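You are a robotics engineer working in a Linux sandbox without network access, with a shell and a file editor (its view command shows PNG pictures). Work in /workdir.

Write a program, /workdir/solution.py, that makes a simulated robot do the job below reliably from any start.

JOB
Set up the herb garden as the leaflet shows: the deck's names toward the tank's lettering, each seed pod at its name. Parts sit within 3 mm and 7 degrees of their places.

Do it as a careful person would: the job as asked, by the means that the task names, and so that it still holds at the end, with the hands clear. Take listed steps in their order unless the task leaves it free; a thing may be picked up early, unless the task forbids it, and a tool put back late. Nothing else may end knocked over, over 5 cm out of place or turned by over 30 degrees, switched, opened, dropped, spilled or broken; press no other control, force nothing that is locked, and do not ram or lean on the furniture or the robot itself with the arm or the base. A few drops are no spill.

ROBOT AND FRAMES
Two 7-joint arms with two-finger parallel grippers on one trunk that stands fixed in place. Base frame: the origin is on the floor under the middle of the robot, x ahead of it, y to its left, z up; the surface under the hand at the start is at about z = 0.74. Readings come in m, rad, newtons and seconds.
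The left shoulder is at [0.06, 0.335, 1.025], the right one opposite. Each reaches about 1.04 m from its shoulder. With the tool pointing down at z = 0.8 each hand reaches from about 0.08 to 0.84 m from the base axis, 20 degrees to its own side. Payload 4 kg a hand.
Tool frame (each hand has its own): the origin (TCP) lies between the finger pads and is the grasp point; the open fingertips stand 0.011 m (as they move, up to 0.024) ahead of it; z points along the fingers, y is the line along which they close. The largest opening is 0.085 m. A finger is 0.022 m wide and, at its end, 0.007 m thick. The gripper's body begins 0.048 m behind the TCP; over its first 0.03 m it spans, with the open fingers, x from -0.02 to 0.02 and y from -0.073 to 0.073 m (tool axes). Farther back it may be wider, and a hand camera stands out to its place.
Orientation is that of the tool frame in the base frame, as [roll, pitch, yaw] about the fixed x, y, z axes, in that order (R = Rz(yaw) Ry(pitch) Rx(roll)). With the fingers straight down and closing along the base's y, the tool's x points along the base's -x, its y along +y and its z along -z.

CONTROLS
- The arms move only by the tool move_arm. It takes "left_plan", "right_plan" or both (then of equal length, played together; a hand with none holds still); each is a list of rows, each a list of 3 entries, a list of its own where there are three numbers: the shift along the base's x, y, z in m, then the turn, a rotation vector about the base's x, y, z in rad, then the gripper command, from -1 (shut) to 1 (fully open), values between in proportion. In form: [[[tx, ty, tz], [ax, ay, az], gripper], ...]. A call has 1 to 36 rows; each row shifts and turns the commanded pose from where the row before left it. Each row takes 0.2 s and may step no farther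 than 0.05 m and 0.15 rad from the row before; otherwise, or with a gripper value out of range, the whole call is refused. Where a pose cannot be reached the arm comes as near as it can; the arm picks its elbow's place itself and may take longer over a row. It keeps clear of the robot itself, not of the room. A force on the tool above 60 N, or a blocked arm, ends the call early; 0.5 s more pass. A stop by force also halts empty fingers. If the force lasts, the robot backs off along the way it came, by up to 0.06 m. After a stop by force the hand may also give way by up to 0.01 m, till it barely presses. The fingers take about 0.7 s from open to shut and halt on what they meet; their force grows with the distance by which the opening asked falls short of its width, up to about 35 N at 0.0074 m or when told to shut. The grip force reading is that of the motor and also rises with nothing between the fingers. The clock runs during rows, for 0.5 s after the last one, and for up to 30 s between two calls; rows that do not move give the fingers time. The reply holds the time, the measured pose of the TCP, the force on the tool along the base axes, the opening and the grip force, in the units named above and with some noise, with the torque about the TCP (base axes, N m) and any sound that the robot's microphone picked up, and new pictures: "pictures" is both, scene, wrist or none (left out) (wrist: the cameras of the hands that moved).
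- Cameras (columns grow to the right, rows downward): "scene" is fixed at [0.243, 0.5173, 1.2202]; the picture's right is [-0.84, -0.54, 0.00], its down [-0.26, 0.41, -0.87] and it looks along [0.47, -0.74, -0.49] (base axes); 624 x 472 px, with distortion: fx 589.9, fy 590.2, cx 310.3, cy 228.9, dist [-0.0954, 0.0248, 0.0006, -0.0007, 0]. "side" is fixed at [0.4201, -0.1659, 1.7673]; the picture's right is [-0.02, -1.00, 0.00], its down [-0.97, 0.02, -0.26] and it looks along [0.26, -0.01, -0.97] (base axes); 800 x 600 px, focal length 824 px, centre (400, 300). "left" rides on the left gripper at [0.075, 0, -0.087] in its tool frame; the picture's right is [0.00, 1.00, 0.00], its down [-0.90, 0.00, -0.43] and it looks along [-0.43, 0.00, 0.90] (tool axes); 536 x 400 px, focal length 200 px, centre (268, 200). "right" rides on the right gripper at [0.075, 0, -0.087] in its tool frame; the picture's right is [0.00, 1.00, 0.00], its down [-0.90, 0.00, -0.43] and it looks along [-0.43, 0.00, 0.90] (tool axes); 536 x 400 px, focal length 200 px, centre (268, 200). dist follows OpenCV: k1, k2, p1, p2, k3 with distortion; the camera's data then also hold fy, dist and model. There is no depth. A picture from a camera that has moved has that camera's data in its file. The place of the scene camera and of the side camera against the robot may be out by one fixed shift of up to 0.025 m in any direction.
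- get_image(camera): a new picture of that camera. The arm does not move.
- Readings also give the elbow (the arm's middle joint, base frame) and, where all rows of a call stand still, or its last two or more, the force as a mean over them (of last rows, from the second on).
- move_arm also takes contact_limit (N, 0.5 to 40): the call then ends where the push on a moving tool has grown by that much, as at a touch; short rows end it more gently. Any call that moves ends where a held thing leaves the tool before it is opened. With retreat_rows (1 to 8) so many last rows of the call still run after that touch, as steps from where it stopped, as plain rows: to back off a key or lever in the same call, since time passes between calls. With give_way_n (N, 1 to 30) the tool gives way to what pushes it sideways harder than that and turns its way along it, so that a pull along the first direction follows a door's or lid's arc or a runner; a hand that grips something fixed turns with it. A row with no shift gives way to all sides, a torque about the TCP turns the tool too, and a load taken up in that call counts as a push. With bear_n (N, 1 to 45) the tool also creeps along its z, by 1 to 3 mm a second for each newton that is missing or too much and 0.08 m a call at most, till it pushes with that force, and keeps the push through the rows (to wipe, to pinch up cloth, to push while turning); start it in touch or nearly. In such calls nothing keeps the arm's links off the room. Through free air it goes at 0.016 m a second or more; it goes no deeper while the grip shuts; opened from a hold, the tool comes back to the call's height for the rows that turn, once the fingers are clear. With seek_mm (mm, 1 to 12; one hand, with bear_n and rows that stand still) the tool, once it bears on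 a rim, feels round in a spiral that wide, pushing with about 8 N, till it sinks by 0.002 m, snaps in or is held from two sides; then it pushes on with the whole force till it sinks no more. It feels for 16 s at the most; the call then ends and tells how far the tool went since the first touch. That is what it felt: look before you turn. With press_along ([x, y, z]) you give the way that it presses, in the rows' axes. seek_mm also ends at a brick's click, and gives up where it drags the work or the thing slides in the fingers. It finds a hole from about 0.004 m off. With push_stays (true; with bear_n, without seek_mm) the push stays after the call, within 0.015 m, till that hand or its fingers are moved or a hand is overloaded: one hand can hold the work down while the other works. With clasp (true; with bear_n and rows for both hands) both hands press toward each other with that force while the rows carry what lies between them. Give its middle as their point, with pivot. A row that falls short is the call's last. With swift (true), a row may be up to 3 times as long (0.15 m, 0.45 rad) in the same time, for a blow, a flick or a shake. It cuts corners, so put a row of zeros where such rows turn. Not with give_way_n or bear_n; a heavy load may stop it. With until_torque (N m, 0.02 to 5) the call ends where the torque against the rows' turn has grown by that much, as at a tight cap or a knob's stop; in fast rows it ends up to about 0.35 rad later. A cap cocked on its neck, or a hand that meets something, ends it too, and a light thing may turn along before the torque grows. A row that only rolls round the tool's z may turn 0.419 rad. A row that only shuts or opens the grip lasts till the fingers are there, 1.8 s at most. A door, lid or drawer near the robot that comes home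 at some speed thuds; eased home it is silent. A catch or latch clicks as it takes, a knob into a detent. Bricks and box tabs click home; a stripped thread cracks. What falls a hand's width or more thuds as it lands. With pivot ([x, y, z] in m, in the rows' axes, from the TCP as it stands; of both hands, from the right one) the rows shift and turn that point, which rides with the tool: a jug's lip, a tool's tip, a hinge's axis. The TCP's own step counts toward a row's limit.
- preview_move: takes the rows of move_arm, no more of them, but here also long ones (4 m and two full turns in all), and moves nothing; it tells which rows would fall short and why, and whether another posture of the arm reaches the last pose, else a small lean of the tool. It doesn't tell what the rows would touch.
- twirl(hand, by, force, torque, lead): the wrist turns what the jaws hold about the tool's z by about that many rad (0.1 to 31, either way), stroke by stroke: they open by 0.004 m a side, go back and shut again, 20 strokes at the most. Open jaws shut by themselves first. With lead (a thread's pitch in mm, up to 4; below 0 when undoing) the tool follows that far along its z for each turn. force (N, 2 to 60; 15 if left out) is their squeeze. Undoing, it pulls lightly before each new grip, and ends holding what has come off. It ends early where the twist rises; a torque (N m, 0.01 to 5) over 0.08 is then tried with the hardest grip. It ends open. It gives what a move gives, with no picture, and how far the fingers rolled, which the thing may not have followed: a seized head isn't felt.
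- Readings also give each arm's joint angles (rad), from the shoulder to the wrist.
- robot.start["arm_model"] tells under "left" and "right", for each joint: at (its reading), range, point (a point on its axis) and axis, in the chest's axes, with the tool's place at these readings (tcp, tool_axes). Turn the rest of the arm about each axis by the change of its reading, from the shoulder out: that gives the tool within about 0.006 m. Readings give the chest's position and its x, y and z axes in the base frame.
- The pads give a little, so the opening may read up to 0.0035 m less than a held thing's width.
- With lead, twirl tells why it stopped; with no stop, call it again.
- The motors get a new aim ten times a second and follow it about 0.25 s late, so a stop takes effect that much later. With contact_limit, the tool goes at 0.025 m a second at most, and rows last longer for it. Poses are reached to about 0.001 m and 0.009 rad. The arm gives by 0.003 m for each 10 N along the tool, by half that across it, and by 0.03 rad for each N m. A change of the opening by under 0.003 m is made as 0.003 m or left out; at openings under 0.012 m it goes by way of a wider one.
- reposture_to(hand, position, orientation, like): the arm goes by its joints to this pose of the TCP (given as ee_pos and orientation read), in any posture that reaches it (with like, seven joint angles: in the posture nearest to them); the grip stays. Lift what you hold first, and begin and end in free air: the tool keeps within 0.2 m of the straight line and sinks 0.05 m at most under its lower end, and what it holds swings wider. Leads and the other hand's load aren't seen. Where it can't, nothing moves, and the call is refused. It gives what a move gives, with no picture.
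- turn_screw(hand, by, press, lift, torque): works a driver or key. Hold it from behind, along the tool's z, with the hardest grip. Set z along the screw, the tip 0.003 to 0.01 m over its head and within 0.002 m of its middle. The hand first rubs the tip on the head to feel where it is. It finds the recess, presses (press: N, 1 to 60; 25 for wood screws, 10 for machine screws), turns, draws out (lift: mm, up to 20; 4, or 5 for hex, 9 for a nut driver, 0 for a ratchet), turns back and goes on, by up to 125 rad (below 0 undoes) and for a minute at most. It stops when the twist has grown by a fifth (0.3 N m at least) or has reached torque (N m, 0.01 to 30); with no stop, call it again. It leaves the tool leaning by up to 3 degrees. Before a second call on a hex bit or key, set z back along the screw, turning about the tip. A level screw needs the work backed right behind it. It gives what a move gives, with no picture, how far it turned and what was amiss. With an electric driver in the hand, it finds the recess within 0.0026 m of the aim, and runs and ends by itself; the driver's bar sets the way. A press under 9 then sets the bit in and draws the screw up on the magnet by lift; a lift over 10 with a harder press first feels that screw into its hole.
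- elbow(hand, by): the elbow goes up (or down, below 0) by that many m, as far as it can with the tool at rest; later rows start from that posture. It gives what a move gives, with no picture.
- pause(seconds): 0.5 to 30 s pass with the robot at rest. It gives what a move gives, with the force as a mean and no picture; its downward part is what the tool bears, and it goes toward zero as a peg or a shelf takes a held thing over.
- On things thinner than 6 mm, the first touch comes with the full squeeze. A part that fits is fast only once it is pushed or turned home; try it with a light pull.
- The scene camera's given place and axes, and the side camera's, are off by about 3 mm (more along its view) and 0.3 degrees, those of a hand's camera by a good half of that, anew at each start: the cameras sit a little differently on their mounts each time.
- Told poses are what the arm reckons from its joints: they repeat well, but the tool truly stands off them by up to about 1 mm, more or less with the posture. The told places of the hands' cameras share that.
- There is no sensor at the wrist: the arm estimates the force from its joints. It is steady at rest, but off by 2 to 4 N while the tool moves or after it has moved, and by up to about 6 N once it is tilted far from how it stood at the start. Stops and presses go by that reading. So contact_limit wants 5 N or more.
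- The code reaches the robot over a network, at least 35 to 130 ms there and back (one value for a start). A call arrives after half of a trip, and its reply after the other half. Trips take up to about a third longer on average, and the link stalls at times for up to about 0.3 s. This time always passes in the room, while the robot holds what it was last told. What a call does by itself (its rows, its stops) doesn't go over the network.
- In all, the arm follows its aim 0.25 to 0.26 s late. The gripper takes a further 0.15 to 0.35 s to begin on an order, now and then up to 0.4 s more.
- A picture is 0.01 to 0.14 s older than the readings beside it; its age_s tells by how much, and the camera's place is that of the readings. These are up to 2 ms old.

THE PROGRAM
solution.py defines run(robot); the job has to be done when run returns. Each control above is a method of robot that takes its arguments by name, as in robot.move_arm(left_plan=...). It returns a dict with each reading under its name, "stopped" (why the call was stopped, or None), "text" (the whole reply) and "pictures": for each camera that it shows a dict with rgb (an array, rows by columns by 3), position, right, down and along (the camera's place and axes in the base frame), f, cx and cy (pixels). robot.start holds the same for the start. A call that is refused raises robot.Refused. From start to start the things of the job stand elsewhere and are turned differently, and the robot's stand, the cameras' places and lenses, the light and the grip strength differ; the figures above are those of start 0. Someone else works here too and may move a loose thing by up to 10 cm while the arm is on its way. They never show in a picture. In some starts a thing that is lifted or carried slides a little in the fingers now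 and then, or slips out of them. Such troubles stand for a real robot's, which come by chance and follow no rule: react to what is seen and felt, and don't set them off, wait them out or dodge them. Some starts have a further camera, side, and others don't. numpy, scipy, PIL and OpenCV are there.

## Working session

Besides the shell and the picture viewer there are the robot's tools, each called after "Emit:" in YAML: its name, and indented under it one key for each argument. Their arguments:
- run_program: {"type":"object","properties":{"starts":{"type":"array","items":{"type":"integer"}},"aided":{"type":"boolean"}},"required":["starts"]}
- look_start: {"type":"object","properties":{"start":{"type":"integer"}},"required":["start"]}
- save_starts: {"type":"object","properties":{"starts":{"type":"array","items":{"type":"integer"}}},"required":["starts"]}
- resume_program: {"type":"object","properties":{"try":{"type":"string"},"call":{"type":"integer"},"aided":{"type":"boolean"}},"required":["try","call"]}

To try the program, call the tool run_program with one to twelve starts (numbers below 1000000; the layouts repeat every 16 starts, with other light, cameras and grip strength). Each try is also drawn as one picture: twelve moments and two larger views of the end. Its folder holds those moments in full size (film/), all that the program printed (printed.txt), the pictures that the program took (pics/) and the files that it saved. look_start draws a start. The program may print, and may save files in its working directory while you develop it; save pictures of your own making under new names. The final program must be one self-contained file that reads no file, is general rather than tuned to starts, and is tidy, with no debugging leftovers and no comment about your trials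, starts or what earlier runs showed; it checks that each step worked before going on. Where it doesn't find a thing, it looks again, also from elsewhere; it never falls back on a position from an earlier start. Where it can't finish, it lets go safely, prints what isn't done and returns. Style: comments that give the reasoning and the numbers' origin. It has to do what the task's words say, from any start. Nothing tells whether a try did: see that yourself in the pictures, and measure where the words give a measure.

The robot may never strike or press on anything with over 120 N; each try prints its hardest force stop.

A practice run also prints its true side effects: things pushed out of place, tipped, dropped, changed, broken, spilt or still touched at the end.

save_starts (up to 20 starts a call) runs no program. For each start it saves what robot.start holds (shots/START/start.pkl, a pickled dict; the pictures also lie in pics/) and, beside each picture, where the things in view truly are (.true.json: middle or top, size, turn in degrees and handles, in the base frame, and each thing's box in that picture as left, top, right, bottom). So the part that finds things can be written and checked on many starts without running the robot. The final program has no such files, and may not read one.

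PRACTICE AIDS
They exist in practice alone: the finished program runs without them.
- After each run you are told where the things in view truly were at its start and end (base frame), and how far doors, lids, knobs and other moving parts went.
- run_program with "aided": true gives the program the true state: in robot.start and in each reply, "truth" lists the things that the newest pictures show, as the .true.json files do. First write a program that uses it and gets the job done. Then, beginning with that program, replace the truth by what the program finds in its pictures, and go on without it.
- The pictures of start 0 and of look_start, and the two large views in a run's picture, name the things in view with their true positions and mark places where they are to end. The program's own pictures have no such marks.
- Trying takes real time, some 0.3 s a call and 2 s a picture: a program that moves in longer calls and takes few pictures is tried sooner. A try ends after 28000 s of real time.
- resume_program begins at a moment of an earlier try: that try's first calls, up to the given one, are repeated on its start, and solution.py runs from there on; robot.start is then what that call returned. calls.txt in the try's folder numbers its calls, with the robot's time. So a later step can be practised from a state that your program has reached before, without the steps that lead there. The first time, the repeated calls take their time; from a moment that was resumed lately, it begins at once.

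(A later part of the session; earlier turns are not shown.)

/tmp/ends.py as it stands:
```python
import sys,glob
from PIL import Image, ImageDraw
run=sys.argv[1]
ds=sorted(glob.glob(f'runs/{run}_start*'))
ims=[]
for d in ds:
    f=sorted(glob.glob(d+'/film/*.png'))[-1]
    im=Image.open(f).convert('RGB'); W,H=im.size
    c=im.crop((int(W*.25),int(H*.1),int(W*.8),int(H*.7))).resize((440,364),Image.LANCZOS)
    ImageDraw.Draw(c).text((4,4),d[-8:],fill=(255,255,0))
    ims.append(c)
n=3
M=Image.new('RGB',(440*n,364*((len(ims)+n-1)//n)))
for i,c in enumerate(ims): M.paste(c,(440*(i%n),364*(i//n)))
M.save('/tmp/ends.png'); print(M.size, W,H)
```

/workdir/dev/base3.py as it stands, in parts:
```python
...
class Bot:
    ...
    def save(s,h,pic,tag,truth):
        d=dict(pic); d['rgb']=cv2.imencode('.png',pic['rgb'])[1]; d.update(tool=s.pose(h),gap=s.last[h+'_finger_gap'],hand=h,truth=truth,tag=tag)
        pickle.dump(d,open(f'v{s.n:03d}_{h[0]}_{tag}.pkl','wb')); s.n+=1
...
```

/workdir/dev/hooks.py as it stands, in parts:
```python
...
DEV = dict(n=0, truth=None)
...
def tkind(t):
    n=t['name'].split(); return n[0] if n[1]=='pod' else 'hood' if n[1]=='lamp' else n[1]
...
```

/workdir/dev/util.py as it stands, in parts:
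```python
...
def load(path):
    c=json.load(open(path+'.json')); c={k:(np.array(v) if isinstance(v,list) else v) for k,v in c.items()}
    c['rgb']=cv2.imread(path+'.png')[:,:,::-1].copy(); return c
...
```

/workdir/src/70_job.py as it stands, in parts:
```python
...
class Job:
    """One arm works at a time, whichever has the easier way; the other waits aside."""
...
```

```bash
cd /workdir && sed -n 1470,1804p solution.py
```

```text
    def look_around(self, point):
        arm = self.left if point[1] > -0.03 else self.right
        return self.look_from(arm, viewpoints(arm, point, self.bench.obstacles))

    def take_stock(self):
        """Looks for what is lost: twice round where it was last, then all over the table, then further out."""
        bench = self.bench
        for _ in range(2):
            for part in list(bench.lost):
                if part in bench.lost:      # the look for another part may have turned it up
                    bench.update(self.look_around(part.middle))
        for aside in SURVEY_SHIFTS:
            if bench.lost:
                bench.update(self.survey(self.left, aside) + self.survey(self.right, aside))
        for seat in bench.seats:
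            if seat.part in bench.lost and seat.felt_home:
                print(f"The {seat.kind} doesn't show well; it was felt to go home and is nowhere else.")
                bench.accept(seat.part)
            elif seat.part in bench.lost:
                bench.unseat(seat.part)

    def calibrate(self, arm, deck):
        """Finds how the arm's camera sits, from three sides of the deck. Returns the pictures."""
        for _ in range(3):
            views = self.look_from(arm, [tool_pose(deck.middle + 0.075 * Z, -arm.side * azimuth * DEG, lean * DEG)
                                         for azimuth, lean in ((110, 0), (20, 18), (-70, 0))])
            if len(views) < 2:
                raise Setback("the deck is out of reach")
            mount, found = fit_mount(deck, views, self.bench.but(deck))
            if found.match > CERTAIN:
                arm.mount, deck.pose = mount, found.pose
                break
            found = find("deck", TABLE_Z, views[-1:], [])      # it was moved meanwhile
            if found.score > FOUND:
                deck.pose = found.pose
        return views

    def prepare(self):
        """Finds the kit, trues the cameras and reads the deck. Tells whether the deck was found."""
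        bench = self.bench
        for arm in self.arms:
            self.limber(arm)
        for aside in SURVEY_SHIFTS:
            shots = [(arm, view) for arm in (self.left, self.right) for view in self.survey(arm, aside)]
            views = [view for _, view in shots]
            found = find("deck", TABLE_Z, views, [])
            if found.score > FOUND:
                break
        else:
            return False
        deck = next(part for part in bench.lost if part.kind == "deck")
        deck.pose = found.pose
        bench.accept(deck)
        self.calibrate(self.right, deck)
        herbs = read_herbs(deck, self.calibrate(self.left, deck))
        for arm, view in shots:
            view.remount(arm.mount)
        bench.search(views)
        found = find("leaflet", TABLE_Z + 4 * MM, views, bench.parts)
        if found.score > FOUND and found.pose[0, 2] > 0:        # it leans away from the robot
            bench.parts.append(Part("leaflet", found.pose))
        self.take_stock()
        bench.seats = leaflet_order(herbs)
        bench.seats[0].part = next(iter(bench.loose("tank")), None)
        return True

    # ------------------------------------------------------------ one part

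    def feasible(self, part, target, failures):
        """The best plan that its arm can follow, by the robot's own preview.

        A plan costs more for each time that its like has failed.
        """
        bench = self.bench
        options = sorted(plans(self.arms, part, target, bench.parts),
                         key=lambda plan: plan.cost + sum(map(plan.is_like, failures)))
        while options:
            plan, arm = options[0], options[0].arm
            self.make_way(arm)
            if arm.can_follow(arm.route(arm.aim, plan.pick, bench.parts)
                              + arm.route(plan.pick, plan.put, bench.but(part), plan.hanging)):
                return plan
            options = [other for other in options[:200] if not other.is_like(plan)]     # a preview takes time

    def choose(self, seat):
        """A loose part for the seat and a plan for it.

        Seats are filled from the left, so the part that is worst for the right arm goes first.
        """
        loose = self.bench.loose(seat.kind)
        for part in sorted(loose, key=lambda part: -np.linalg.norm(part.middle - self.right.shoulder)):
            plan = self.feasible(part, seat.pose, seat.failures)
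            if plan:
                return part, plan

    def lay_aside(self, part, helps, failures):
        """A plan that takes the part to the first stopover that helps."""
        if any(pick_options(self.arms, part, self.bench.but(part))):
            for stop in filter(helps, stopovers(part, self.bench.parts)):
                plan = self.feasible(part, stop, failures)
                if plan:
                    return part, plan

    def detour(self, seat):
        """Where no part can go to the seat directly: a plan that brings that nearer.

        Best, the part is laid so that it can go next; else more upright, else just in the open.
        If it can't be taken at all, a neighbour is cleared away.
        """
        bench = self.bench
        for wanted in bench.loose(seat.kind):
            near = [part for part in bench.but(wanted) if part.kind not in ("tank", "leaflet")
                    and not bench.seat_of(part) and np.linalg.norm(part.middle - wanted.middle) < 0.1]
            steps = [(wanted, lambda stop: plans(self.arms, Part(seat.kind, stop), seat.pose, bench.but(wanted))),
                     (wanted, lambda stop: stop[2, 2] > wanted.pose[2, 2] - 0.3),
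                     *((part, lambda stop: stop[2, 2] > -0.5) for part in near)]
            for part, helps in steps:
                found = self.lay_aside(part, helps, seat.failures)
                if found:
                    return found

    def shove(self, part):
        """The last resort for a part on the table that leaves no room for any grip. A touch ends the push."""
        bench = self.bench
        options = shoves(self.arms, part, bench.but(part)) if part.bottom < TABLE_Z + 3 * MM else []
        for _, arm, before, after in options[:20]:
            self.make_way(arm)
            route = arm.route(arm.aim, before, bench.parts)
            if arm.can_follow(route + [after]):
                with suppress(Setback):
                    arm.opening = 0
                    arm.move(*route[:-1])
                    if arm.feel(before, 5 * MM):
                        arm.feel(after, 4 * MM)
                        part.pose = shift(arm.pose[:2, 3] - before[:2, 3], 0) @ part.pose
                        arm.move(shift(0.1 * (before - after)[:3, 3]) @ arm.aim)    # off the part, before rising
                arm.rise(bench.parts)
                arm.set_opening(OPEN)
                bench.doubt(bench.landmark)     # the tank slides more easily than a touch is felt
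                return

    def pick(self, part, plan):
        """Takes the part. Returns its pose in the tool's frame.

        It may have been moved while the arm was on its way, so it is looked at from above and
        again between the open fingers.
        """
        arm, bench = plan.arm, self.bench
        part.pose, arm.opening = plan.start, plan.width + 2 * PLAY
        arm.move(*arm.route(arm.aim, plan.pick, bench.parts)[:-1])
        view = arm.look()
        seen = bench.refit(part, [view], 6 * MM).score > FOUND
        if bench.review([view]) or not seen or np.linalg.norm(part.pose[:3, 3] - plan.start[:3, 3]) > 5 * MM:
            raise Setback("things aren't where they were")
        if not arm.feel(part.pose @ plan.grip, 10 * MM):
            raise Setback("the fingers met something")
        arm.settle(part.pose @ plan.grip, 0.6 * MM)
        if bench.refit(part, [arm.look()], 3 * MM).refuted:
            raise Setback("it isn't between the fingers")
        arm.settle(part.pose @ plan.grip, 0.6 * MM)
        arm.set_opening(max(0, plan.width - HANDLING[part.kind].squeeze * MM))
        # The pads give; but at 3 mm less, the jaws would have closed on nothing in place of a dome.
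        if not plan.width - 2.7 * MM < arm.gap < plan.width + 2 * MM:
            raise Setback("the jaws didn't close on it as they should")
        arm.held_gap = arm.gap
        # The jaws centre the part and square it to the pads; along them it stays where it was seen.
        error = inverse(arm.pose) @ part.pose @ plan.grip
        return shift(error[:3, 3] * (X + Z)) @ turn(rotation_between(np.eye(4), error) * Y) @ inverse(plan.grip)

    def in_hand(self, part, hold, view):
        """The hold as the picture shows it: a part can slide along the pads and turn between them.

        The fingers hide too much of a small or round part; its slide is left to the search by feel.
        """
        part.pose = view.tool @ hold
        hinge = inverse(hold)[:3, 3]
        found = fit(part.shape, part.pose, [view], [3 * MM, 0.5 * MM, 2 * MM, 0.5 * DEG, 3 * DEG, 0.5 * DEG],
                    self.bench.but(part), axes=view.tool[:3, :3], hinge=hinge)
        if found.count > 80 and found.match > 0.6 and part.kind not in ROUND:
            part.pose = found.pose
        return inverse(view.tool) @ part.pose

    def sight_seat(self, arm, part, hold, seat, play):
        """Looks at the seat and at the part in the hand. Returns the hold as it is now."""
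        bench, view = self.bench, arm.look()
        hold = self.in_hand(part, hold, view)
        landmark, before = bench.landmark, seat.pose
        if bench.refit(landmark, [view], play).refuted or np.linalg.norm(seat.pose[:3, 3] - before[:3, 3]) > 10 * MM:
            raise Setback("the garden isn't where it was")
        # A basket has play in the deck, so it is fitted by itself; the upright post shows too little for that.
        if seat.under.part is not landmark and seat.under.kind != "post":
            bench.refit(seat.under.part, [view], 2 * MM)
        return hold

    def insert(self, arm, part, put, plan):
        """Lowers the part into its seat, trying all round the aim if it lands on the rim.

        Tells whether it went all the way; else it is far enough in to fall home.
        """
        depth = HANDLING[part.kind].depth * MM
        # Where the fingers would land on the deck before the part is home, it falls the last bit.
        body, others = gripper_points(plan.width), self.bench.but(part)
        short = next((k * MM for k in range(6) if crowding(apply(lifted(put, (k - 0.5) * MM), body), others) < np.inf),
                     6 * MM)
        start, rim = depth + 3 * MM, np.inf
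        for k in range(16):
            # A sunflower spiral with 1.8 mm between neighbours; the tightest seat takes in 1.5 mm each way.
            above = shift(1 * MM * np.sqrt(k) * np.array([np.cos(2.4 * k), np.sin(2.4 * k)]), start) @ put
            arm.move(lifted(arm.aim, max(0, above[2, 3] - arm.aim[2, 3])), above, step=20 * MM)
            arm.settle(above)
            arm.feel(lifted(arm.aim, (short or -3 * MM) - start), 2 * MM, rim)      # 3 mm past home, to touch it
            high = arm.pose[2, 3] - put[2, 3]
            if high < max(depth / 2, short + 2 * MM) or high < depth - 12 * MM:     # well past the rim
                return high < short + 2 * MM
            if arm.pose[2, 3] > rim + 2.5 * MM:     # it has left the rim for something higher
                break
            start, rim = max(start, high + 3 * MM), min(rim, arm.pose[2, 3])
        raise Setback("it doesn't go in")

    def put(self, part, plan, hold, seat):
        """Carries the part to its seat, sights that from travel level and from 7 mm over the rim, and sets it in."""
        arm, bench = plan.arm, self.bench
        others = bench.but(part)
        arm.rise(others, plan.hanging)

        def over(height):
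            return lifted(nearest_like(part.kind, seat.pose, plan.goal) @ inverse(hold), height)

        arm.move(*arm.route(arm.aim, over(0), others, plan.hanging)[:-1])
        hold = self.sight_seat(arm, part, hold, seat, 6 * MM)
        above = over((HANDLING[part.kind].depth + 7) * MM)
        arm.move(raised(above, others, plan.hanging))
        if not arm.feel(above, 5 * MM):
            raise Setback("it met something on the way down")
        arm.settle(above)
        hold = self.sight_seat(arm, part, hold, seat, 2 * MM)
        seat.felt_home = self.insert(arm, part, over(0), plan)
        part.pose = nearest_like(part.kind, seat.pose, plan.goal)
        arm.set_opening(plan.width + 8 * MM)        # no wider, to stay off its neighbours
        arm.rise(bench.parts)
        found = bench.refit(part, [arm.look()], 2 * MM)
        seat.part = part
        # One view can't tell how the post and the hood lean.
        if not (seat.felt_home and found.score > FOUND and seat.holds(found.pose)) or part.kind in TALL:
            bench.doubt(part)

    def set_down(self, part, plan, tool):
        """Lowers the part in the hand till it stands; tool is the pose at which it should."""
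        arm, bench = plan.arm, self.bench
        arm.move(*arm.route(arm.aim, tool, bench.but(part) + bench.lost, plan.hanging)[:-1])
        arm.feel(lifted(tool, -2 * MM), 3 * MM)

    def let_go(self, part, plan):
        """Opens the hand and withdraws it. Where the part lies now has to be seen anew."""
        arm, bench = plan.arm, self.bench
        if arm.gap < plan.width + 3 * MM:       # it was in the hand, so it is somewhere below
            part.pose = shift(arm.pose[:2, 3] - plan.pick[:2, 3], 0) @ plan.start
        arm.set_opening(plan.width + 2 * PLAY)
        bench.doubt(part)
        arm.rise(bench.obstacles)

    def recover(self, part, plan, seat):
        """After a setback. What is still held goes back to where it was taken."""
        arm, bench = plan.arm, self.bench
        gripped = arm.gap < plan.width + 3 * MM
        at_seat = gripped and np.linalg.norm(arm.pose[:2, 3] - (seat.pose @ plan.grip)[:2, 3]) < 0.06
        fell = not arm.held_gap
        with suppress(Setback):
            if arm.held_gap:
                self.set_down(part, plan, plan.pick)
        self.let_go(part, plan)
        if at_seat or seat.failures:        # the garden may not be where it was thought
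            bench.doubt(bench.landmark)
        if at_seat:     # so too the seat, and the part may have dropped into it
            if seat.under.kind != "tank":
                bench.doubt(seat.under.part)
            if fell and part.kind == seat.kind:
                part.pose, seat.part, seat.felt_home = seat.pose, part, False

    def install(self, seat):
        """One go at filling a seat. Tells whether another is worth it."""
        direct = self.choose(seat)
        part, plan = direct or self.detour(seat) or (None, None)
        if not plan:
            print(f"No way was found to take the {seat.kind} to its place.")
            seat.dead_ends += 1
            for part in self.bench.loose(seat.kind):
                if seat.dead_ends > 1:      # the first time, it may only have been mistaken
                    self.shove(part)
                self.bench.doubt(part)
            self.take_stock()
            return seat.dead_ends < TRIES
        try:
            hold = self.pick(part, plan)
            if direct:
                self.put(part, plan, hold, seat)
            else:
                self.set_down(part, plan, plan.goal @ inverse(hold))
                self.let_go(part, plan)
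        except Setback as setback:
            print(f"The {part.kind}: {setback}.")
            self.recover(part, plan, seat)
        self.take_stock()
        if not seat.part:
            seat.failures.append(plan)
        return len(seat.failures) < TRIES

    # ------------------------------------------------------------ all parts

    def empty_seats(self):
        return [seat for seat in self.bench.seats if not seat.part]

    def assemble(self):
        """Always fills the first empty seat, so a part that has come out again is put back before going on."""
        going = self.prepare()
        while going and self.bench.landmark and self.empty_seats():
            going = self.install(self.empty_seats()[0])

    def report(self):
        missing = [seat.kind for seat in self.empty_seats()] if self.bench.seats else list(KIT)
        if self.bench.lost:
            print("Not found: " + ", ".join(part.kind for part in self.bench.lost))
        print("Not in place: " + ", ".join(missing) if missing else "The garden is set up.")


def run(robot):
    job = Job(robot)
    try:
        job.assemble()
    except Setback as setback:
        print(f"Stopped: {setback}.")
    for arm in job.arms:
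        with suppress(Setback):
            job.park(arm)
    job.report()
```

Emit:
run_program:
  starts: [506,507,508,509,510,511]

```text
start 506: the program ran to its end; ended at 794 s after 566 calls; force stops 0; side effects: none; picture: runs/033_start506/film.png
truly, at the start (base frame, m): garden tank middle [0.71, -0.156, 0.77], turned -96.0 degrees; water pump middle [0.507, 0.02, 0.763], turned -71.0 degrees; planting deck middle [0.503, -0.168, 0.754], turned -90.0 degrees; grow basket middle [0.636, 0.035, 0.759], turned -104.0 degrees; basil pod middle [0.534, -0.485, 0.764], turned -92.0 degrees; grow dome middle [0.605, -0.364, 0.758], turned -87.0 degrees; grow basket middle [0.639, 0.114, 0.759], turned -76.0 degrees; dill pod middle [0.588, -0.275, 0.764], turned -103.0 degrees; grow dome middle [0.592, -0.447, 0.758], turned -90.0 degrees; grow basket middle [0.768, 0.03, 0.759], turned -82.0 degrees; chive pod middle [0.54, -0.441, 0.764], turned -86.0 degrees; grow dome middle [0.768, -0.357, 0.758], turned -83.0 degrees; grow basket middle [0.7, 0.108, 0.759], turned -86.0 degrees; thyme pod middle [0.516, -0.351, 0.764], turned -68.0 degrees; grow dome middle [0.701, -0.427, 0.758], turned -66.0 degrees; lamp post middle [0.56, 0.139, 0.747], turned -2.0 degrees
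truly, at the end (base frame, m): garden tank middle [0.71, -0.156, 0.77], turned -96.0 degrees; water pump middle [0.698, -0.155, 0.767], turned -96.0 degrees; planting deck middle [0.698, -0.155, 0.807], turned -96.0 degrees; grow basket middle [0.694, -0.253, 0.795], turned -125.0 degrees; basil pod middle [0.714, -0.058, 0.804], turned -81.0 degrees; grow dome middle [0.7, -0.194, 0.822], turned -63.0 degrees; grow basket middle [0.7, -0.194, 0.795], turned -67.0 degrees; dill pod middle [0.709, -0.115, 0.804], turned -78.0 degrees; grow dome middle [0.694, -0.253, 0.822], turned -65.0 degrees; grow basket middle [0.714, -0.058, 0.795], turned -103.0 degrees; chive pod middle [0.7, -0.195, 0.804], turned -31.0 degrees; grow dome middle [0.714, -0.058, 0.822], turned -59.0 degrees; grow basket middle [0.708, -0.115, 0.795], turned -49.0 degrees; thyme pod middle [0.693, -0.253, 0.804], turned -56.0 degrees; grow dome middle [0.708, -0.114, 0.822], turned -42.0 degrees; lamp post middle [0.765, -0.161, 0.845], turned -96.0 degrees
The pump: things aren't where they were.
The garden is set up.

start 507: the program ran to its end; ended at 799 s after 563 calls; force stops 0; side effects: none; picture: runs/033_start507/film.png
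truly, at the start (base frame, m): garden tank middle [0.703, -0.171, 0.77], turned -97.0 degrees; water pump middle [0.505, 0.101, 0.763], turned -75.0 degrees; planting deck middle [0.505, -0.149, 0.754], turned -101.0 degrees; grow basket middle [0.673, 0.026, 0.759], turned -80.0 degrees; basil pod middle [0.527, -0.443, 0.764], turned -80.0 degrees; grow dome middle [0.613, -0.362, 0.758], turned -92.0 degrees; grow basket middle [0.652, 0.119, 0.759], turned -107.0 degrees; dill pod middle [0.562, -0.323, 0.764], turned -89.0 degrees; grow dome middle [0.621, -0.442, 0.758], turned -81.0 degrees; grow basket middle [0.785, 0.027, 0.759], turned -94.0 degrees; chive pod middle [0.492, -0.329, 0.764], turned -80.0 degrees; grow dome middle [0.73, -0.36, 0.758], turned -111.0 degrees; grow basket middle [0.756, 0.162, 0.759], turned -77.0 degrees; thyme pod middle [0.479, -0.4, 0.764], turned -108.0 degrees; grow dome middle [0.738, -0.474, 0.758], turned -122.0 degrees; lamp post middle [0.559, 0.099, 0.747], turned 6.0 degrees
truly, at the end (base frame, m): garden tank middle [0.703, -0.171, 0.77], turned -97.0 degrees; water pump middle [0.69, -0.169, 0.767], turned -97.0 degrees; planting deck middle [0.689, -0.17, 0.807], turned -97.0 degrees; grow basket middle [0.682, -0.267, 0.795], turned -86.0 degrees; basil pod middle [0.706, -0.074, 0.804], turned -41.0 degrees; grow dome middle [0.682, -0.267, 0.822], turned -84.0 degrees; grow basket middle [0.69, -0.21, 0.795], turned -94.0 degrees; dill pod middle [0.7, -0.131, 0.804], turned -65.0 degrees; grow dome middle [0.689, -0.21, 0.822], turned -58.0 degrees; grow basket middle [0.7, -0.131, 0.795], turned -120.0 degrees; chive pod middle [0.69, -0.21, 0.804], turned -74.0 degrees; grow dome middle [0.7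, -0.132, 0.822], turned -103.0 degrees; grow basket middle [0.706, -0.074, 0.795], turned -99.0 degrees; thyme pod middle [0.682, -0.268, 0.804], turned -83.0 degrees; grow dome middle [0.706, -0.075, 0.822], turned -82.0 degrees; lamp post middle [0.757, -0.177, 0.845], turned -97.0 degrees
The basket: it isn't between the fingers.
The garden is set up.

start 508: the program ran to its end; ended at 893 s after 616 calls; force stops 0; side effects: none; picture: runs/033_start508/film.png
truly, at the start (base frame, m): garden tank middle [0.695, -0.145, 0.77], turned -107.0 degrees; water pump middle [0.51, 0.09, 0.763], turned -71.0 degrees; planting deck middle [0.496, -0.14, 0.754], turned -88.0 degrees; grow basket middle [0.664, 0.04, 0.759], turned -90.0 degrees; basil pod middle [0.492, -0.387, 0.764], turned -91.0 degrees; grow dome middle [0.618, -0.337, 0.758], turned -107.0 degrees; grow basket middle [0.671, 0.156, 0.759], turned -104.0 degrees; dill pod middle [0.559, -0.341, 0.764], turned -102.0 degrees; grow dome middle [0.607, -0.408, 0.758], turned -85.0 degrees; grow basket middle [0.734, 0.04, 0.759], turned -95.0 degrees; chive pod middle [0.455, -0.348, 0.764], turned -93.0 degrees; grow dome middle [0.763, -0.342, 0.758], turned -84.0 degrees; grow basket middle [0.764, 0.101, 0.759], turned -120.0 degrees; thyme pod middle [0.539, -0.414, 0.764], turned -103.0 degrees; grow dome middle [0.689, -0.4, 0.758], turned -110.0 degrees; lamp post middle [0.603, 0.148, 0.747], turned -9.0 degrees
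truly, at the end (base frame, m): garden tank middle [0.695, -0.145, 0.77], turned -107.0 degrees; water pump middle [0.683, -0.141, 0.767], turned 72.0 degrees; planting deck middle [0.683, -0.141, 0.807], turned -107.0 degrees; grow basket middle [0.659, -0.237, 0.795], turned -108.0 degrees; basil pod middle [0.718, -0.049, 0.804], turned -64.0 degrees; grow dome middle [0.676, -0.18, 0.822], turned -95.0 degrees; grow basket middle [0.701, -0.105, 0.795], turned -92.0 degrees; dill pod middle [0.7, -0.105, 0.804], turned -72.0 degrees; grow dome middle [0.66, -0.237, 0.822], turned -72.0 degrees; grow basket middle [0.676, -0.18, 0.795], turned -82.0 degrees; chive pod middle [0.676, -0.18, 0.804], turned -94.0 degrees; grow dome middle [0.718, -0.049, 0.822], turned -57.0 degrees; grow basket middle [0.717, -0.049, 0.795], turned -138.0 degrees; thyme pod middle [0.659, -0.237, 0.804], turned -89.0 degrees; grow dome middle [0.701, -0.104, 0.822], turned -81.0 degrees; lamp post middle [0.747, -0.161, 0.845], turned 73.0 degrees
The pump: it isn't between the fingers.
The deck: it left the fingers.
The garden is set up.

start 509: the program ran to its end; ended at 799 s after 558 calls; force stops 0; side effects: none; picture: runs/033_start509/film.png
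truly, at the start (base frame, m): garden tank middle [0.671, -0.148, 0.77], turned -95.0 degrees; water pump middle [0.515, 0.029, 0.763], turned -71.0 degrees; planting deck middle [0.515, -0.171, 0.754], turned -90.0 degrees; grow basket middle [0.636, 0.03, 0.759], turned -89.0 degrees; basil pod middle [0.49, -0.393, 0.764], turned -111.0 degrees; grow dome middle [0.618, -0.362, 0.758], turned -117.0 degrees; grow basket middle [0.668, 0.117, 0.759], turned -75.0 degrees; dill pod middle [0.529, -0.344, 0.764], turned -104.0 degrees; grow dome middle [0.559, -0.466, 0.758], turned -82.0 degrees; grow basket middle [0.749, 0.034, 0.759], turned -83.0 degrees; chive pod middle [0.485, -0.335, 0.764], turned -93.0 degrees; grow dome middle [0.795, -0.36, 0.758], turned -61.0 degrees; grow basket middle [0.85, 0.117, 0.759], turned -65.0 degrees; thyme pod middle [0.555, -0.403, 0.764], turned -65.0 degrees; grow dome middle [0.707, -0.345, 0.758], turned -103.0 degrees; lamp post middle [0.58, 0.149, 0.747], turned 13.0 degrees
truly, at the end (base frame, m): garden tank middle [0.671, -0.148, 0.77], turned -95.0 degrees; water pump middle [0.658, -0.146, 0.767], turned -95.0 degrees; planting deck middle [0.658, -0.147, 0.807], turned -95.0 degrees; grow basket middle [0.655, -0.245, 0.795], turned -110.0 degrees; basil pod middle [0.673, -0.05, 0.804], turned -84.0 degrees; grow dome middle [0.659, -0.186, 0.822], turned -92.0 degrees; grow basket middle [0.66, -0.186, 0.795], turned -51.0 degrees; dill pod middle [0.667, -0.107, 0.804], turned -52.0 degrees; grow dome middle [0.655, -0.245, 0.822], turned -57.0 degrees; grow basket middle [0.667, -0.107, 0.795], turned -43.0 degrees; chive pod middle [0.66, -0.186, 0.804], turned -82.0 degrees; grow dome middle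 [0.673, -0.05, 0.822], turned -21.0 degrees; grow basket middle [0.673, -0.05, 0.795], turned -37.0 degrees; thyme pod middle [0.655, -0.245, 0.804], turned -54.0 degrees; grow dome middle [0.667, -0.107, 0.822], turned -78.0 degrees; lamp post middle [0.726, -0.153, 0.845], turned -95.0 degrees
The basket: it isn't between the fingers.
The garden is set up.

start 510: the program ran to its end; ended at 781 s after 546 calls; force stops 0; side effects: none; picture: runs/033_start510/film.png
truly, at the start (base frame, m): garden tank middle [0.717, -0.129, 0.77], turned -80.0 degrees; water pump middle [0.529, 0.023, 0.763], turned -56.0 degrees; planting deck middle [0.542, -0.167, 0.754], turned -93.0 degrees; grow basket middle [0.604, 0.054, 0.759], turned -81.0 degrees; basil pod middle [0.458, -0.387, 0.764], turned -62.0 degrees; grow dome middle [0.615, -0.35, 0.758], turned -83.0 degrees; grow basket middle [0.598, 0.131, 0.759], turned -96.0 degrees; dill pod middle [0.441, -0.269, 0.764], turned -105.0 degrees; grow dome middle [0.597, -0.461, 0.758], turned -78.0 degrees; grow basket middle [0.667, 0.088, 0.759], turned -69.0 degrees; chive pod middle [0.519, -0.34, 0.764], turned -96.0 degrees; grow dome middle [0.723, -0.34, 0.758], turned -79.0 degrees; grow basket middle [0.754, 0.151, 0.759], turned -86.0 degrees; thyme pod middle [0.53, -0.42, 0.764], turned -91.0 degrees; grow dome middle [0.673, -0.459, 0.758], turned -92.0 degrees; lamp post middle [0.528, 0.147, 0.747], turned 15.0 degrees
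truly, at the end (base frame, m): garden tank middle [0.717, -0.129, 0.77], turned -80.0 degrees; water pump middle [0.704, -0.131, 0.767], turned -80.0 degrees; planting deck middle [0.705, -0.132, 0.807], turned -80.0 degrees; grow basket middle [0.728, -0.227, 0.795], turned -113.0 degrees; basil pod middle [0.694, -0.033, 0.804], turned -34.0 degrees; grow dome middle [0.718, -0.171, 0.822], turned -57.0 degrees; grow basket middle [0.718, -0.171, 0.795], turned -88.0 degrees; dill pod middle [0.704, -0.091, 0.804], turned -98.0 degrees; grow dome middle [0.729, -0.227, 0.822], turned -53.0 degrees; grow basket middle [0.704, -0.091, 0.795], turned -30.0 degrees; chive pod middle [0.718, -0.171, 0.804], turned -85.0 degrees; grow dome middle [0.695, -0.033, 0.822], turned -69.0 degrees; grow basket middle [0.695, -0.033, 0.795], turned -108.0 degrees; thyme pod middle [0.729, -0.228, 0.804], turned -64.0 degrees; grow dome middle [0.704, -0.091, 0.822], turned -52.0 degrees; lamp post middle [0.771, -0.12, 0.845], turned -80.0 degrees
The garden is set up.

start 511: the program ran to its end; ended at 817 s after 565 calls; force stops 0; side effects: none; picture: runs/033_start511/film.png
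truly, at the start (base frame, m): garden tank middle [0.686, -0.142, 0.77], turned -88.0 degrees; water pump middle [0.519, 0.108, 0.763], turned -57.0 degrees; planting deck middle [0.49, -0.14, 0.754], turned -88.0 degrees; grow basket middle [0.678, 0.047, 0.759], turned -82.0 degrees; basil pod middle [0.461, -0.409, 0.764], turned -112.0 degrees; grow dome middle [0.621, -0.359, 0.758], turned -77.0 degrees; grow basket middle [0.651, 0.113, 0.759], turned -85.0 degrees; dill pod middle [0.555, -0.314, 0.764], turned -76.0 degrees; grow dome middle [0.607, -0.436, 0.758], turned -88.0 degrees; grow basket middle [0.782, 0.048, 0.759], turned -56.0 degrees; chive pod middle [0.585, -0.238, 0.764], turned -91.0 degrees; grow dome middle [0.782, -0.336, 0.758], turned -96.0 degrees; grow basket middle [0.769, 0.115, 0.759], turned -62.0 degrees; thyme pod middle [0.507, -0.394, 0.764], turned -79.0 degrees; grow dome middle [0.715, -0.434, 0.758], turned -55.0 degrees; lamp post middle [0.592, 0.104, 0.747], turned 2.0 degrees
truly, at the end (base frame, m): garden tank middle [0.686, -0.142, 0.77], turned -88.0 degrees; water pump middle [0.674, -0.142, 0.767], turned -88.0 degrees; planting deck middle [0.673, -0.142, 0.807], turned -88.0 degrees; grow basket middle [0.682, -0.239, 0.795], turned -66.0 degrees; basil pod middle [0.676, -0.044, 0.804], turned -80.0 degrees; grow dome middle [0.68, -0.183, 0.822], turned -61.0 degrees; grow basket middle [0.68, -0.183, 0.795], turned -67.0 degrees; dill pod middle [0.678, -0.101, 0.804], turned -60.0 degrees; grow dome middle [0.681, -0.239, 0.822], turned -71.0 degrees; grow basket middle [0.679, -0.101, 0.795], turned -101.0 degrees; chive pod middle [0.68, -0.183, 0.804], turned -24.0 degrees; grow dome middle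 [0.676, -0.044, 0.822], turned -64.0 degrees; grow basket middle [0.676, -0.044, 0.795], turned -91.0 degrees; thyme pod middle [0.681, -0.239, 0.804], turned -62.0 degrees; grow dome middle [0.679, -0.101, 0.822], turned -23.0 degrees; lamp post middle [0.741, -0.14, 0.845], turned -88.0 degrees
The post: it isn't between the fingers.
The hood: it left the fingers.
The garden is set up.
```

```bash
cd /workdir && python3 /tmp/ends.py 033; ls runs/033_start508/pics | head -80 | tr '\n' ' '; ls; ls dev
```

```text
(1320, 728) 640 400
000_left.json 000_left.png 000_right.json 000_right.png 000_scene.json 000_scene.png 000_side.json 000_side.png 007_left.json 007_left.png 011_left.json 011_left.png 014_left.json 014_left.png 018_left.json 018_left.png 023_right.json 023_right.png 026_right.json 026_right.png 030_right.json 030_right.png 033_right.json 033_right.png 037_right.json 037_right.png 041_right.json 041_right.png 045_right.json 045_right.png 051_left.json 051_left.png 055_left.json 055_left.png 059_left.json 059_left.png 064_right.json 064_right.png 068_right.json 068_right.png 076_left.json 076_left.png 080_left.json 080_left.png 083_left.json 083_left.png 088_right.json 088_right.png 096_right.json 096_right.png 104_right.json 104_right.png 113_right.json 113_right.png 125_right.json 125_right.png 128_right.json 128_right.png 132_right.json 132_right.png 140_right.json 140_right.png 143_right.json 143_right.png 146_right.json 146_right.png 150_right.json 150_right.png 155_right.json 155_right.png 160_right.json 160_right.png 169_right.json 169_right.png 177_right.json 177_right.png 182_left.json 182_left.png 185_left.json 185_left.png build.sh
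dev
final_022.py
lg.sh
mont.py
pics
runs
shots
solution.py
src
src_before_tidy
start0
tr.py
v
aid.py
ba.py
ba2.py
base.py
base2.py
base3.py
cases.py
col.py
drop.py
e1.py
e2.py
e3.py
e4.py
e5.py
e6.py
e7.py
e8.py
e9.py
ed.py
gmove.py
hooks.py
lib.py
only_prepare.py
postures.py
regress.py
util.py
verbose.py
wall.py
```

View /tmp/ends.png

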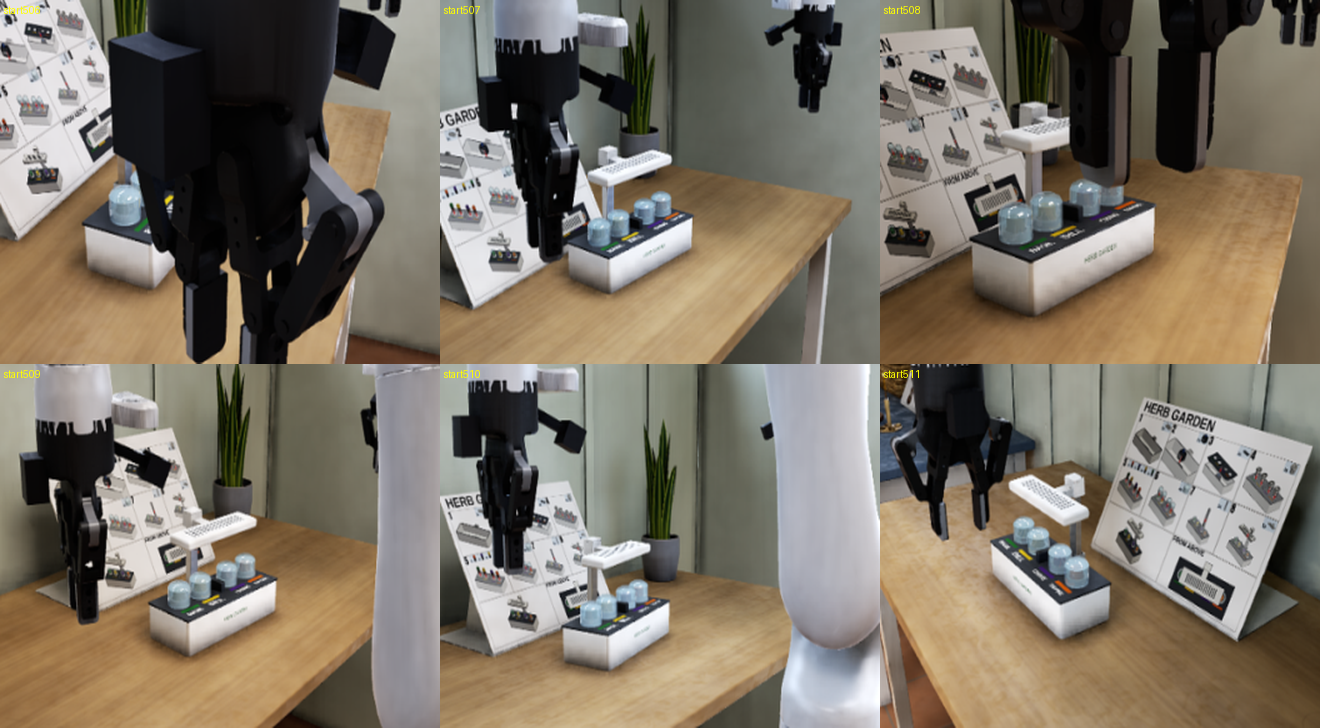

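```bash
cd /workdir && cat > /tmp/m.py <<'E'
import sys,glob
from PIL import Image, ImageDraw
fs=sys.argv[2:]
n=int(sys.argv[1])
ims=[Image.open(f).convert('RGB') for f in fs]
W,H=536,400
M=Image.new('RGB',(W*n,H*((len(ims)+n-1)//n)))
for i,(c,f) in enumerate(zip(ims,fs)):
    c=c.resize((W,H)); ImageDraw.Draw(c).text((4,4),f[5:],fill=(255,255,0))
    M.paste(c,(W*(i%n),H*(i//n)))
M.save('/tmp/m.png')
E
P=runs/033_start508/pics
python3 /tmp/m.py 3 $(ls runs/033_start506/pics/*.png | tail -3) $P/064_right.png $P/068_right.png $P/076_left.png $P/088_right.png $P/096_right.png $P/125_right.png
```

```text
(no output)
```

View /tmp/m.png

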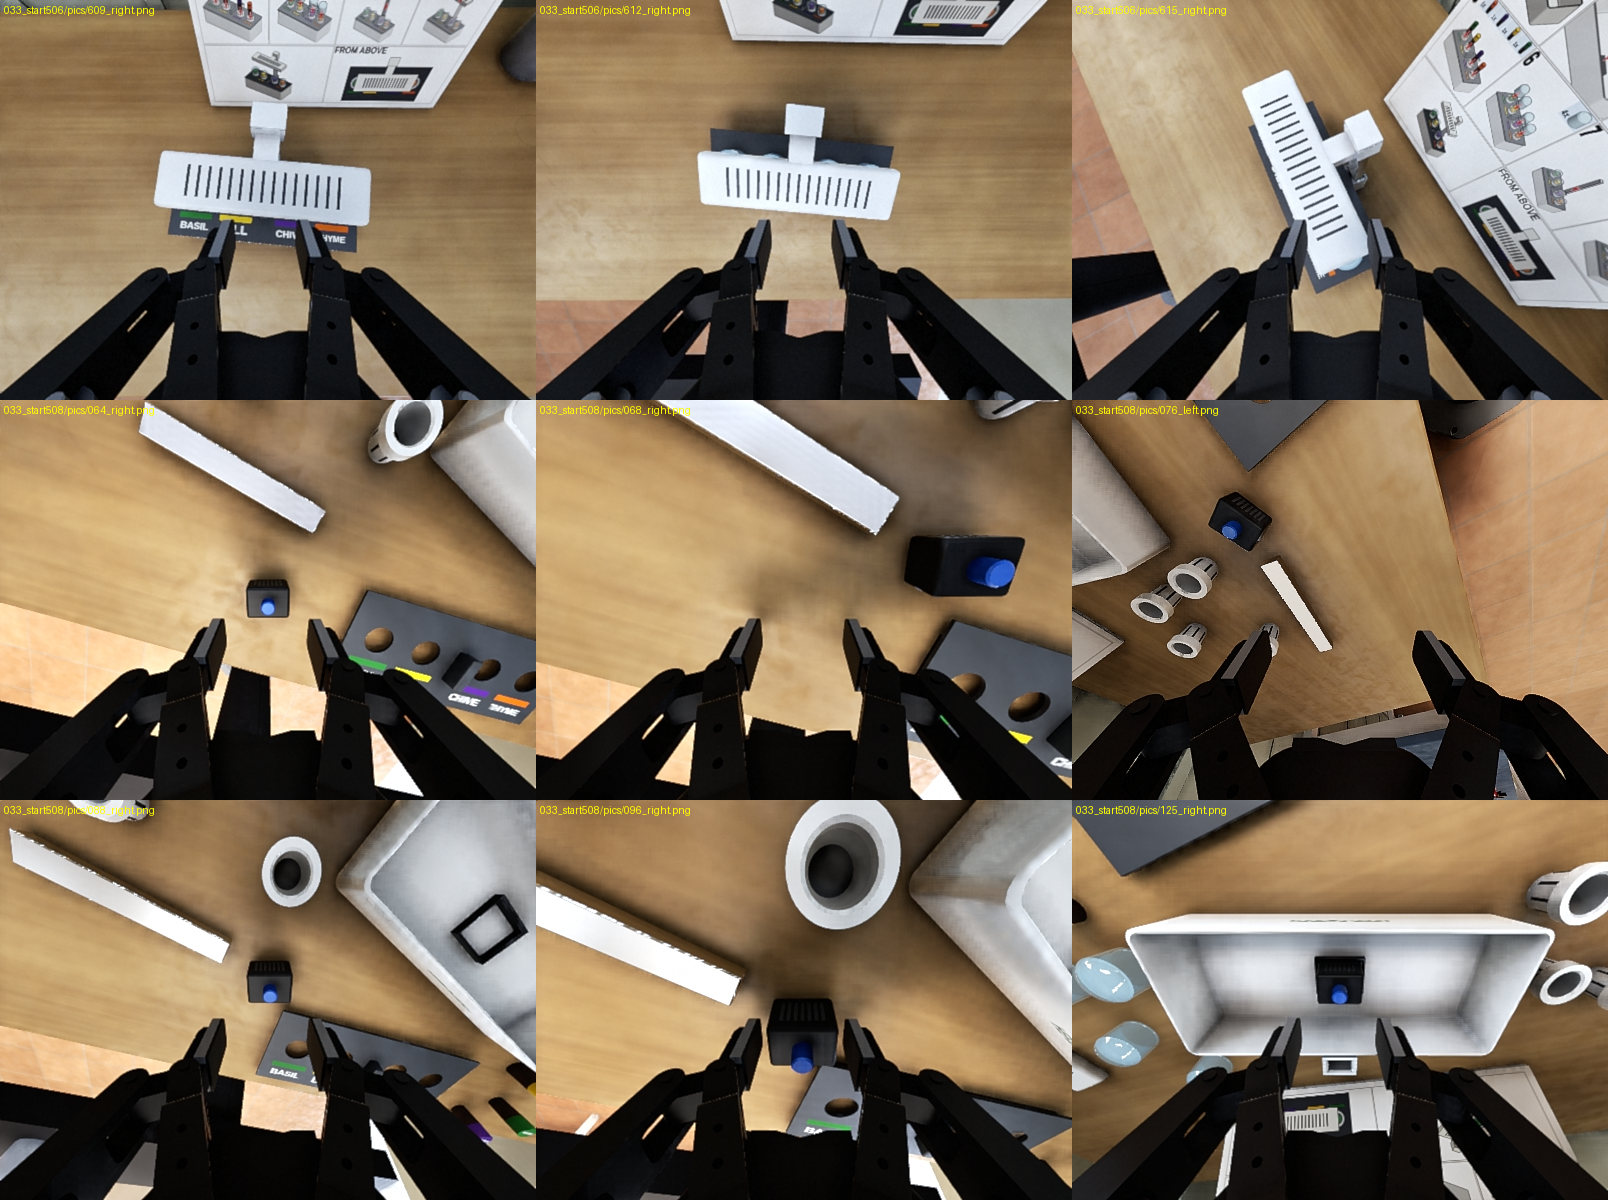

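```bash
cd /workdir && ls shots | head -3; d=$(ls -d shots/* | head -1); ls $d $d/pics; python3 - <<E
import json,glob
f=glob.glob("$d/**/*side*.true.json",recursive=True) or glob.glob("$d/**/*.true.json",recursive=True)
t=json.load(open(f[0]))
t=t if isinstance(t,list) else t.get('things',t)
for x in t:
    if any(k in json.dumps(x) for k in ('post','pump','hood','tank')): print(x)
E
ls v | head -50
```

```text
0
1
10
shots/0:
pics
start.pkl

shots/0/pics:
000_left.json
000_left.png
000_left.true.json
000_right.json
000_right.png
000_right.true.json
000_scene.json
000_scene.png
000_scene.true.json
000_side.json
000_side.png
000_side.true.json
{'name': 'garden tank', 'centre': [0.684, -0.155, 0.77], 'size': [0.27, 0.136, 0.06], 'yaw': -85.0, 'tilt': 0, 'foot_top_z': [0.74, 0.8], 'box': [271, 235, 503, 365]}
{'name': 'water pump', 'centre': [0.481, 0.062, 0.763], 'size': [0.04, 0.03, 0.046], 'yaw': -77.0, 'tilt': 0, 'foot_top_z': [0.74, 0.786], 'box': [186, 450, 229, 484]}
{'name': 'lamp post', 'centre': [0.594, 0.099, 0.747], 'size': [0.022, 0.014, 0.16], 'yaw': 9.0, 'tilt': 90, 'foot_top_z': [0.74, 0.754], 'box': [115, 354, 248, 397]}
a.png
b.png
c.png
m.png
```

```bash
cd /workdir && cat dev/aid.py | head -60; cat build.sh; cat dev/verbose.py; ls runs/033_start508/pics/*.png | tail -22 | tr '\n' ' '
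```

```text
def flat(x,y,yaw,z=0.74): return shift(x,y,z)@turn(yaw*DEG*Z)
def from_truth(T):
    out=[]
    for t in T:
        k=tkind(t); c=t['centre']; P=flat(c[0],c[1],t['yaw'],t['foot_top_z'][0])
        if k=='tank': P=P@shift(0,-0.013,0)
        if k=='post': P=flat(c[0],c[1],t['yaw']+90,c[2])@turn(-90*DEG*Y)@turn(90*DEG*Z)@shift(0,0,-0.08)
        out.append(Part(k,P))
    return out
def tcentre(part):
    c=part.shape.corners; mid=apply(part.pose,(c.min(0)+c.max(0))/2)
    T=[t for t in DEV['truth'] if tkind(t)==part.kind]
    return mid,(min(T,key=lambda t:np.linalg.norm(mid-t['centre'])) if T else None)
def fill_in(job):
    for q in from_truth(DEV['truth']):
        c=[p for p in job.all_of(q.kind) if np.linalg.norm(p.middle-q.middle)<0.008]
        if not c: print('MISSED',q.kind,desc(q.pose)); job.parts.append(q)
    T=from_truth(DEV['truth'])
    for p in list(job.parts):
        if p.kind!='hood' and not any(q.kind==p.kind and np.linalg.norm(p.middle-q.middle)<0.008 for q in T): print('FALSE',p.kind,desc(p.pose)); job.parts.remove(p)
    for p in job.parts:
        if p.kind!='hood': p.index=min([i for i in range(len(T)) if T[i].kind==p.kind],key=lambda i:np.linalg.norm(T[i].middle-p.middle))
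def sync(job):
    new=from_truth(DEV['truth'])
    for p in job.parts:
        if p.kind=='hood': continue
        q=new[p.index]
        if not p.placed and np.linalg.norm(p.middle-q.middle)>0.006: print('MOVED',p.kind,desc(p.pose),desc(q.pose),DEV['truth'][p.index]['tilt']); p.pose=q.pose
def slid(arm,part,hold,view):
    if part.kind=='hood': return hold
    c=part.shape.corners; mid=apply(view.tool@hold,(c.min(0)+c.max(0))/2); t=DEV['truth'][part.index]; e=t['centre']-mid
    tilt=np.degrees(np.arccos(np.clip((view.tool@hold)[2,2],-1,1)))
    if np.linalg.norm(e)>2.2*MM or abs(t['tilt']-tilt)>2.5 and abs(180-t['tilt']-tilt)>2.5:
        print('SLIDE',part.kind,'world',e*1000,'tool',view.tool[:3,:3].T@e*1000,'tilt',round(tilt,1),t['tilt'],'yaw',t['yaw'],'gap',arm.gap)
        if np.linalg.norm(e)>2.2*MM: return inverse(view.tool)@shift(e)@view.tool@hold
    return hold
def lost(job,arm,part):
    arm.play([arm.row()]*10); 
    if part.kind!='hood': print('LIES',DEV['truth'][part.index]); c=np.array(DEV['truth'][part.index]['centre'])
    else: c=part.middle
    if c[2]>0.7:
        for dx,dy in((-0.06,0),(-0.1,0.07),(-0.1,-0.07)):
            job.travel(arm,tool_pose((min(c[0]+dx,0.66),c[1]+dy,0.92),0,20*DEG)); arm.look()
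    if part.kind=='hood' or c[2]<0.7 or DEV['truth'][part.index]['tilt']>5 and part.kind!='post': part.placed=True
#!/bin/bash
# usage: build.sh final | build.sh dev [extra files]
cd /workdir
if [ "$1" = final ]; then cat src/[0-9]*.py | grep -v '#dev$' > solution.py
else shift; cat src/[0-9]*.py dev/hooks.py "$@" > solution.py; fi
python -m pyflakes solution.py 2>/dev/null; python -c "import ast;ast.parse(open('solution.py').read())"; wc -l solution.py

_init3=Job.__init__
def _init4(self,robot):
    _init3(self,robot)
    for a in self.arms: print(a.name, desc(a.pose), robot.start[a.name+'_joint angles'], 'tw', a.twist(a.pose)/DEG, a.shoulder)
Job.__init__=_init4
_cf=Arm.can_follow
def _cf2(self,poses):
    ok=_cf(self,poses)
    if not ok:
        print([desc(p) for p in poses])
        try: print(self.robot.preview_move(**{f"{self.name}_plan": self.rows(poses, 0.3, 1.2)})['text'])
        except Exception as e: print('refused',e)
    return ok
Arm.can_follow=_cf2
runs/033_start508/pics/529_right.png runs/033_start508/pics/532_right.png runs/033_start508/pics/540_right.png runs/033_start508/pics/544_right.png runs/033_start508/pics/552_right.png runs/033_start508/pics/562_right.png runs/033_start508/pics/566_left.png runs/033_start508/pics/570_left.png runs/033_start508/pics/575_left.png runs/033_start508/pics/583_left.png runs/033_start508/pics/617_left.png runs/033_start508/pics/621_right.png runs/033_start508/pics/624_right.png runs/033_start508/pics/627_right.png runs/033_start508/pics/631_right.png runs/033_start508/pics/635_right.png runs/033_start508/pics/641_right.png runs/033_start508/pics/649_right.png runs/033_start508/pics/659_right.png runs/033_start508/pics/662_right.png runs/033_start508/pics/665_right.png runs/033_start508/pics/669_right.png 
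```

```bash
cd /workdir && cp solution.py final_033.py && sed -n 1,200p dev/hooks.py | head -90
```

```text
# ======== development hooks (not part of the final program)
import pickle, time as _time
np.set_printoptions(precision=1, suppress=True, linewidth=200)
DEV = dict(n=0, truth=None)
import re
def note(*a): print(re.sub(r'stopped in row (\d+) \(\w+ hand\): the force on the tool changed by as much as was asked; the commanded pose now lies on the row.s line, as far along as the tool got',r'TOUCH\1',' '.join(map(str,a))))
def desc(T):
    e=Rotation.from_matrix(T[:3,:3]).as_euler('xyz')/DEG
    return f"[{T[0,3]*1000:.1f} {T[1,3]*1000:.1f} {T[2,3]*1000:.1f} | {e[0]:.1f} {e[1]:.1f} {e[2]:.1f}]"
def dpose(a,b,short=False):
    return f"{(b[:3,3]-a[:3,3])*1000}{rotation_between(a,b)/DEG}".replace('  ',' ')
def tdesc(arm,T): return f"az {azimuth_of(T)/DEG%360:.0f} lean {np.arcsin(T[2,0])/DEG:.0f} tw {arm.twist(T)/DEG:.0f} st {arm.stretch(T):.3f}"
def sounds(arm): return [l for l in arm.reply['text'].split('\n') if 'sound' in l]
def tkind(t):
    n=t['name'].split(); return n[0] if n[1]=='pod' else 'hood' if n[1]=='lamp' else n[1]
def vs(part,tool=None):
    T=[t for t in DEV['truth'] or [] if tkind(t)==part.kind]
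    if not T: return desc(part.pose)
    c=part.shape.corners; mid=apply(part.pose,(c.min(0)+c.max(0))/2)
    t=min(T,key=lambda t:np.linalg.norm(mid-t['centre']))
    tilt=np.degrees(np.arccos(np.clip(part.pose[2,2],-1,1))); e=mid-t['centre']
    if tool is not None and (np.linalg.norm(e)>2.6*MM or abs(t['tilt']-tilt)>2.5 and abs(180-t['tilt']-tilt)>2.5):
        return f"SLIDE tool {-tool[:3,:3].T@e*1000} tilt {tilt:.1f}/{t['tilt']}"
    return f"<{e*1000} yaw {heading(part.pose[:3,0])/DEG:.1f}/{t['yaw']:.0f} tilt {tilt:.1f}/{t['tilt']} z {t['foot_top_z'][0]}>".replace('  ',' ')
_read=Arm.read
def _read2(self,reply):
    _read(self,reply)
    DEV['time']=reply['time_s']
    if reply.get('truth'): DEV['truth']=reply['truth']
    if reply.get('stopped') or 'short' in reply['text'] or sounds(self): note('   !',self.name,reply['time_s'],reply.get('stopped'),[l for l in reply['text'].split('\n') if 'short' in l or 'sound' in l])
Arm.read=_read2
_look=Arm.look
def _look2(self):
    v=_look(self); v.n=DEV['n']; pic=self.reply['pictures'][self.name]; job=DEV.get('job')
    d=dict(pic); d['rgb']=cv2.imencode('.png',pic['rgb'])[1]
    d.update(tool=self.pose,gap=self.gap,hand=self.name,truth=self.reply.get('truth'),tag='',mount=self.mount,gains=self.gains,held=self.held_gap,time=self.reply['time_s'],
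             parts=[(p.kind,p.pose) for p in job.bench.parts],lost=[(p.kind,p.pose) for p in job.bench.lost],seats=[(s.kind,s.part.pose if s.part else None) for s in job.bench.seats])
    pickle.dump(d,open(f"v{DEV['n']:03d}.pkl",'wb')); print(f"  (v{DEV['n']:03d})",end=''); DEV['n']+=1
    return v
Arm.look=_look2
_init=Job.__init__
def _init2(self,robot): _init(self,robot); DEV['job']=self
Job.__init__=_init2
_run=run
def run(robot):
    try: _run(robot)
    finally: print('\n'*2400)
```

```bash
cd /workdir && cat > dev/endtruth.py <<'E'

_pick9=Job.pick
def _pick10(self,part,plan):
    if part.kind in ('post','pump'):
        print('PICK',part.kind,plan.arm.name,'top end toward',np.round(plan.start[:3,2],2),'x',np.round(plan.start[:3,0],2),'goal x',np.round(plan.goal[:3,0],2),[ (t['yaw'],t['tilt']) for t in DEV['truth'] or [] if tkind(t)==part.kind])
    return _pick9(self,part,plan)
Job.pick=_pick10
_rep9=Job.report
def _rep10(self):
    print('ENDTRUTH',[(t['name'],t['yaw'],t['tilt']) for t in DEV['truth'] or [] if tkind(t) in('post','pump','hood','tank')])
    _rep9(self)
Job.report=_rep10
E
./build.sh dev dev/endtruth.py
```

```text
1881 solution.py
```

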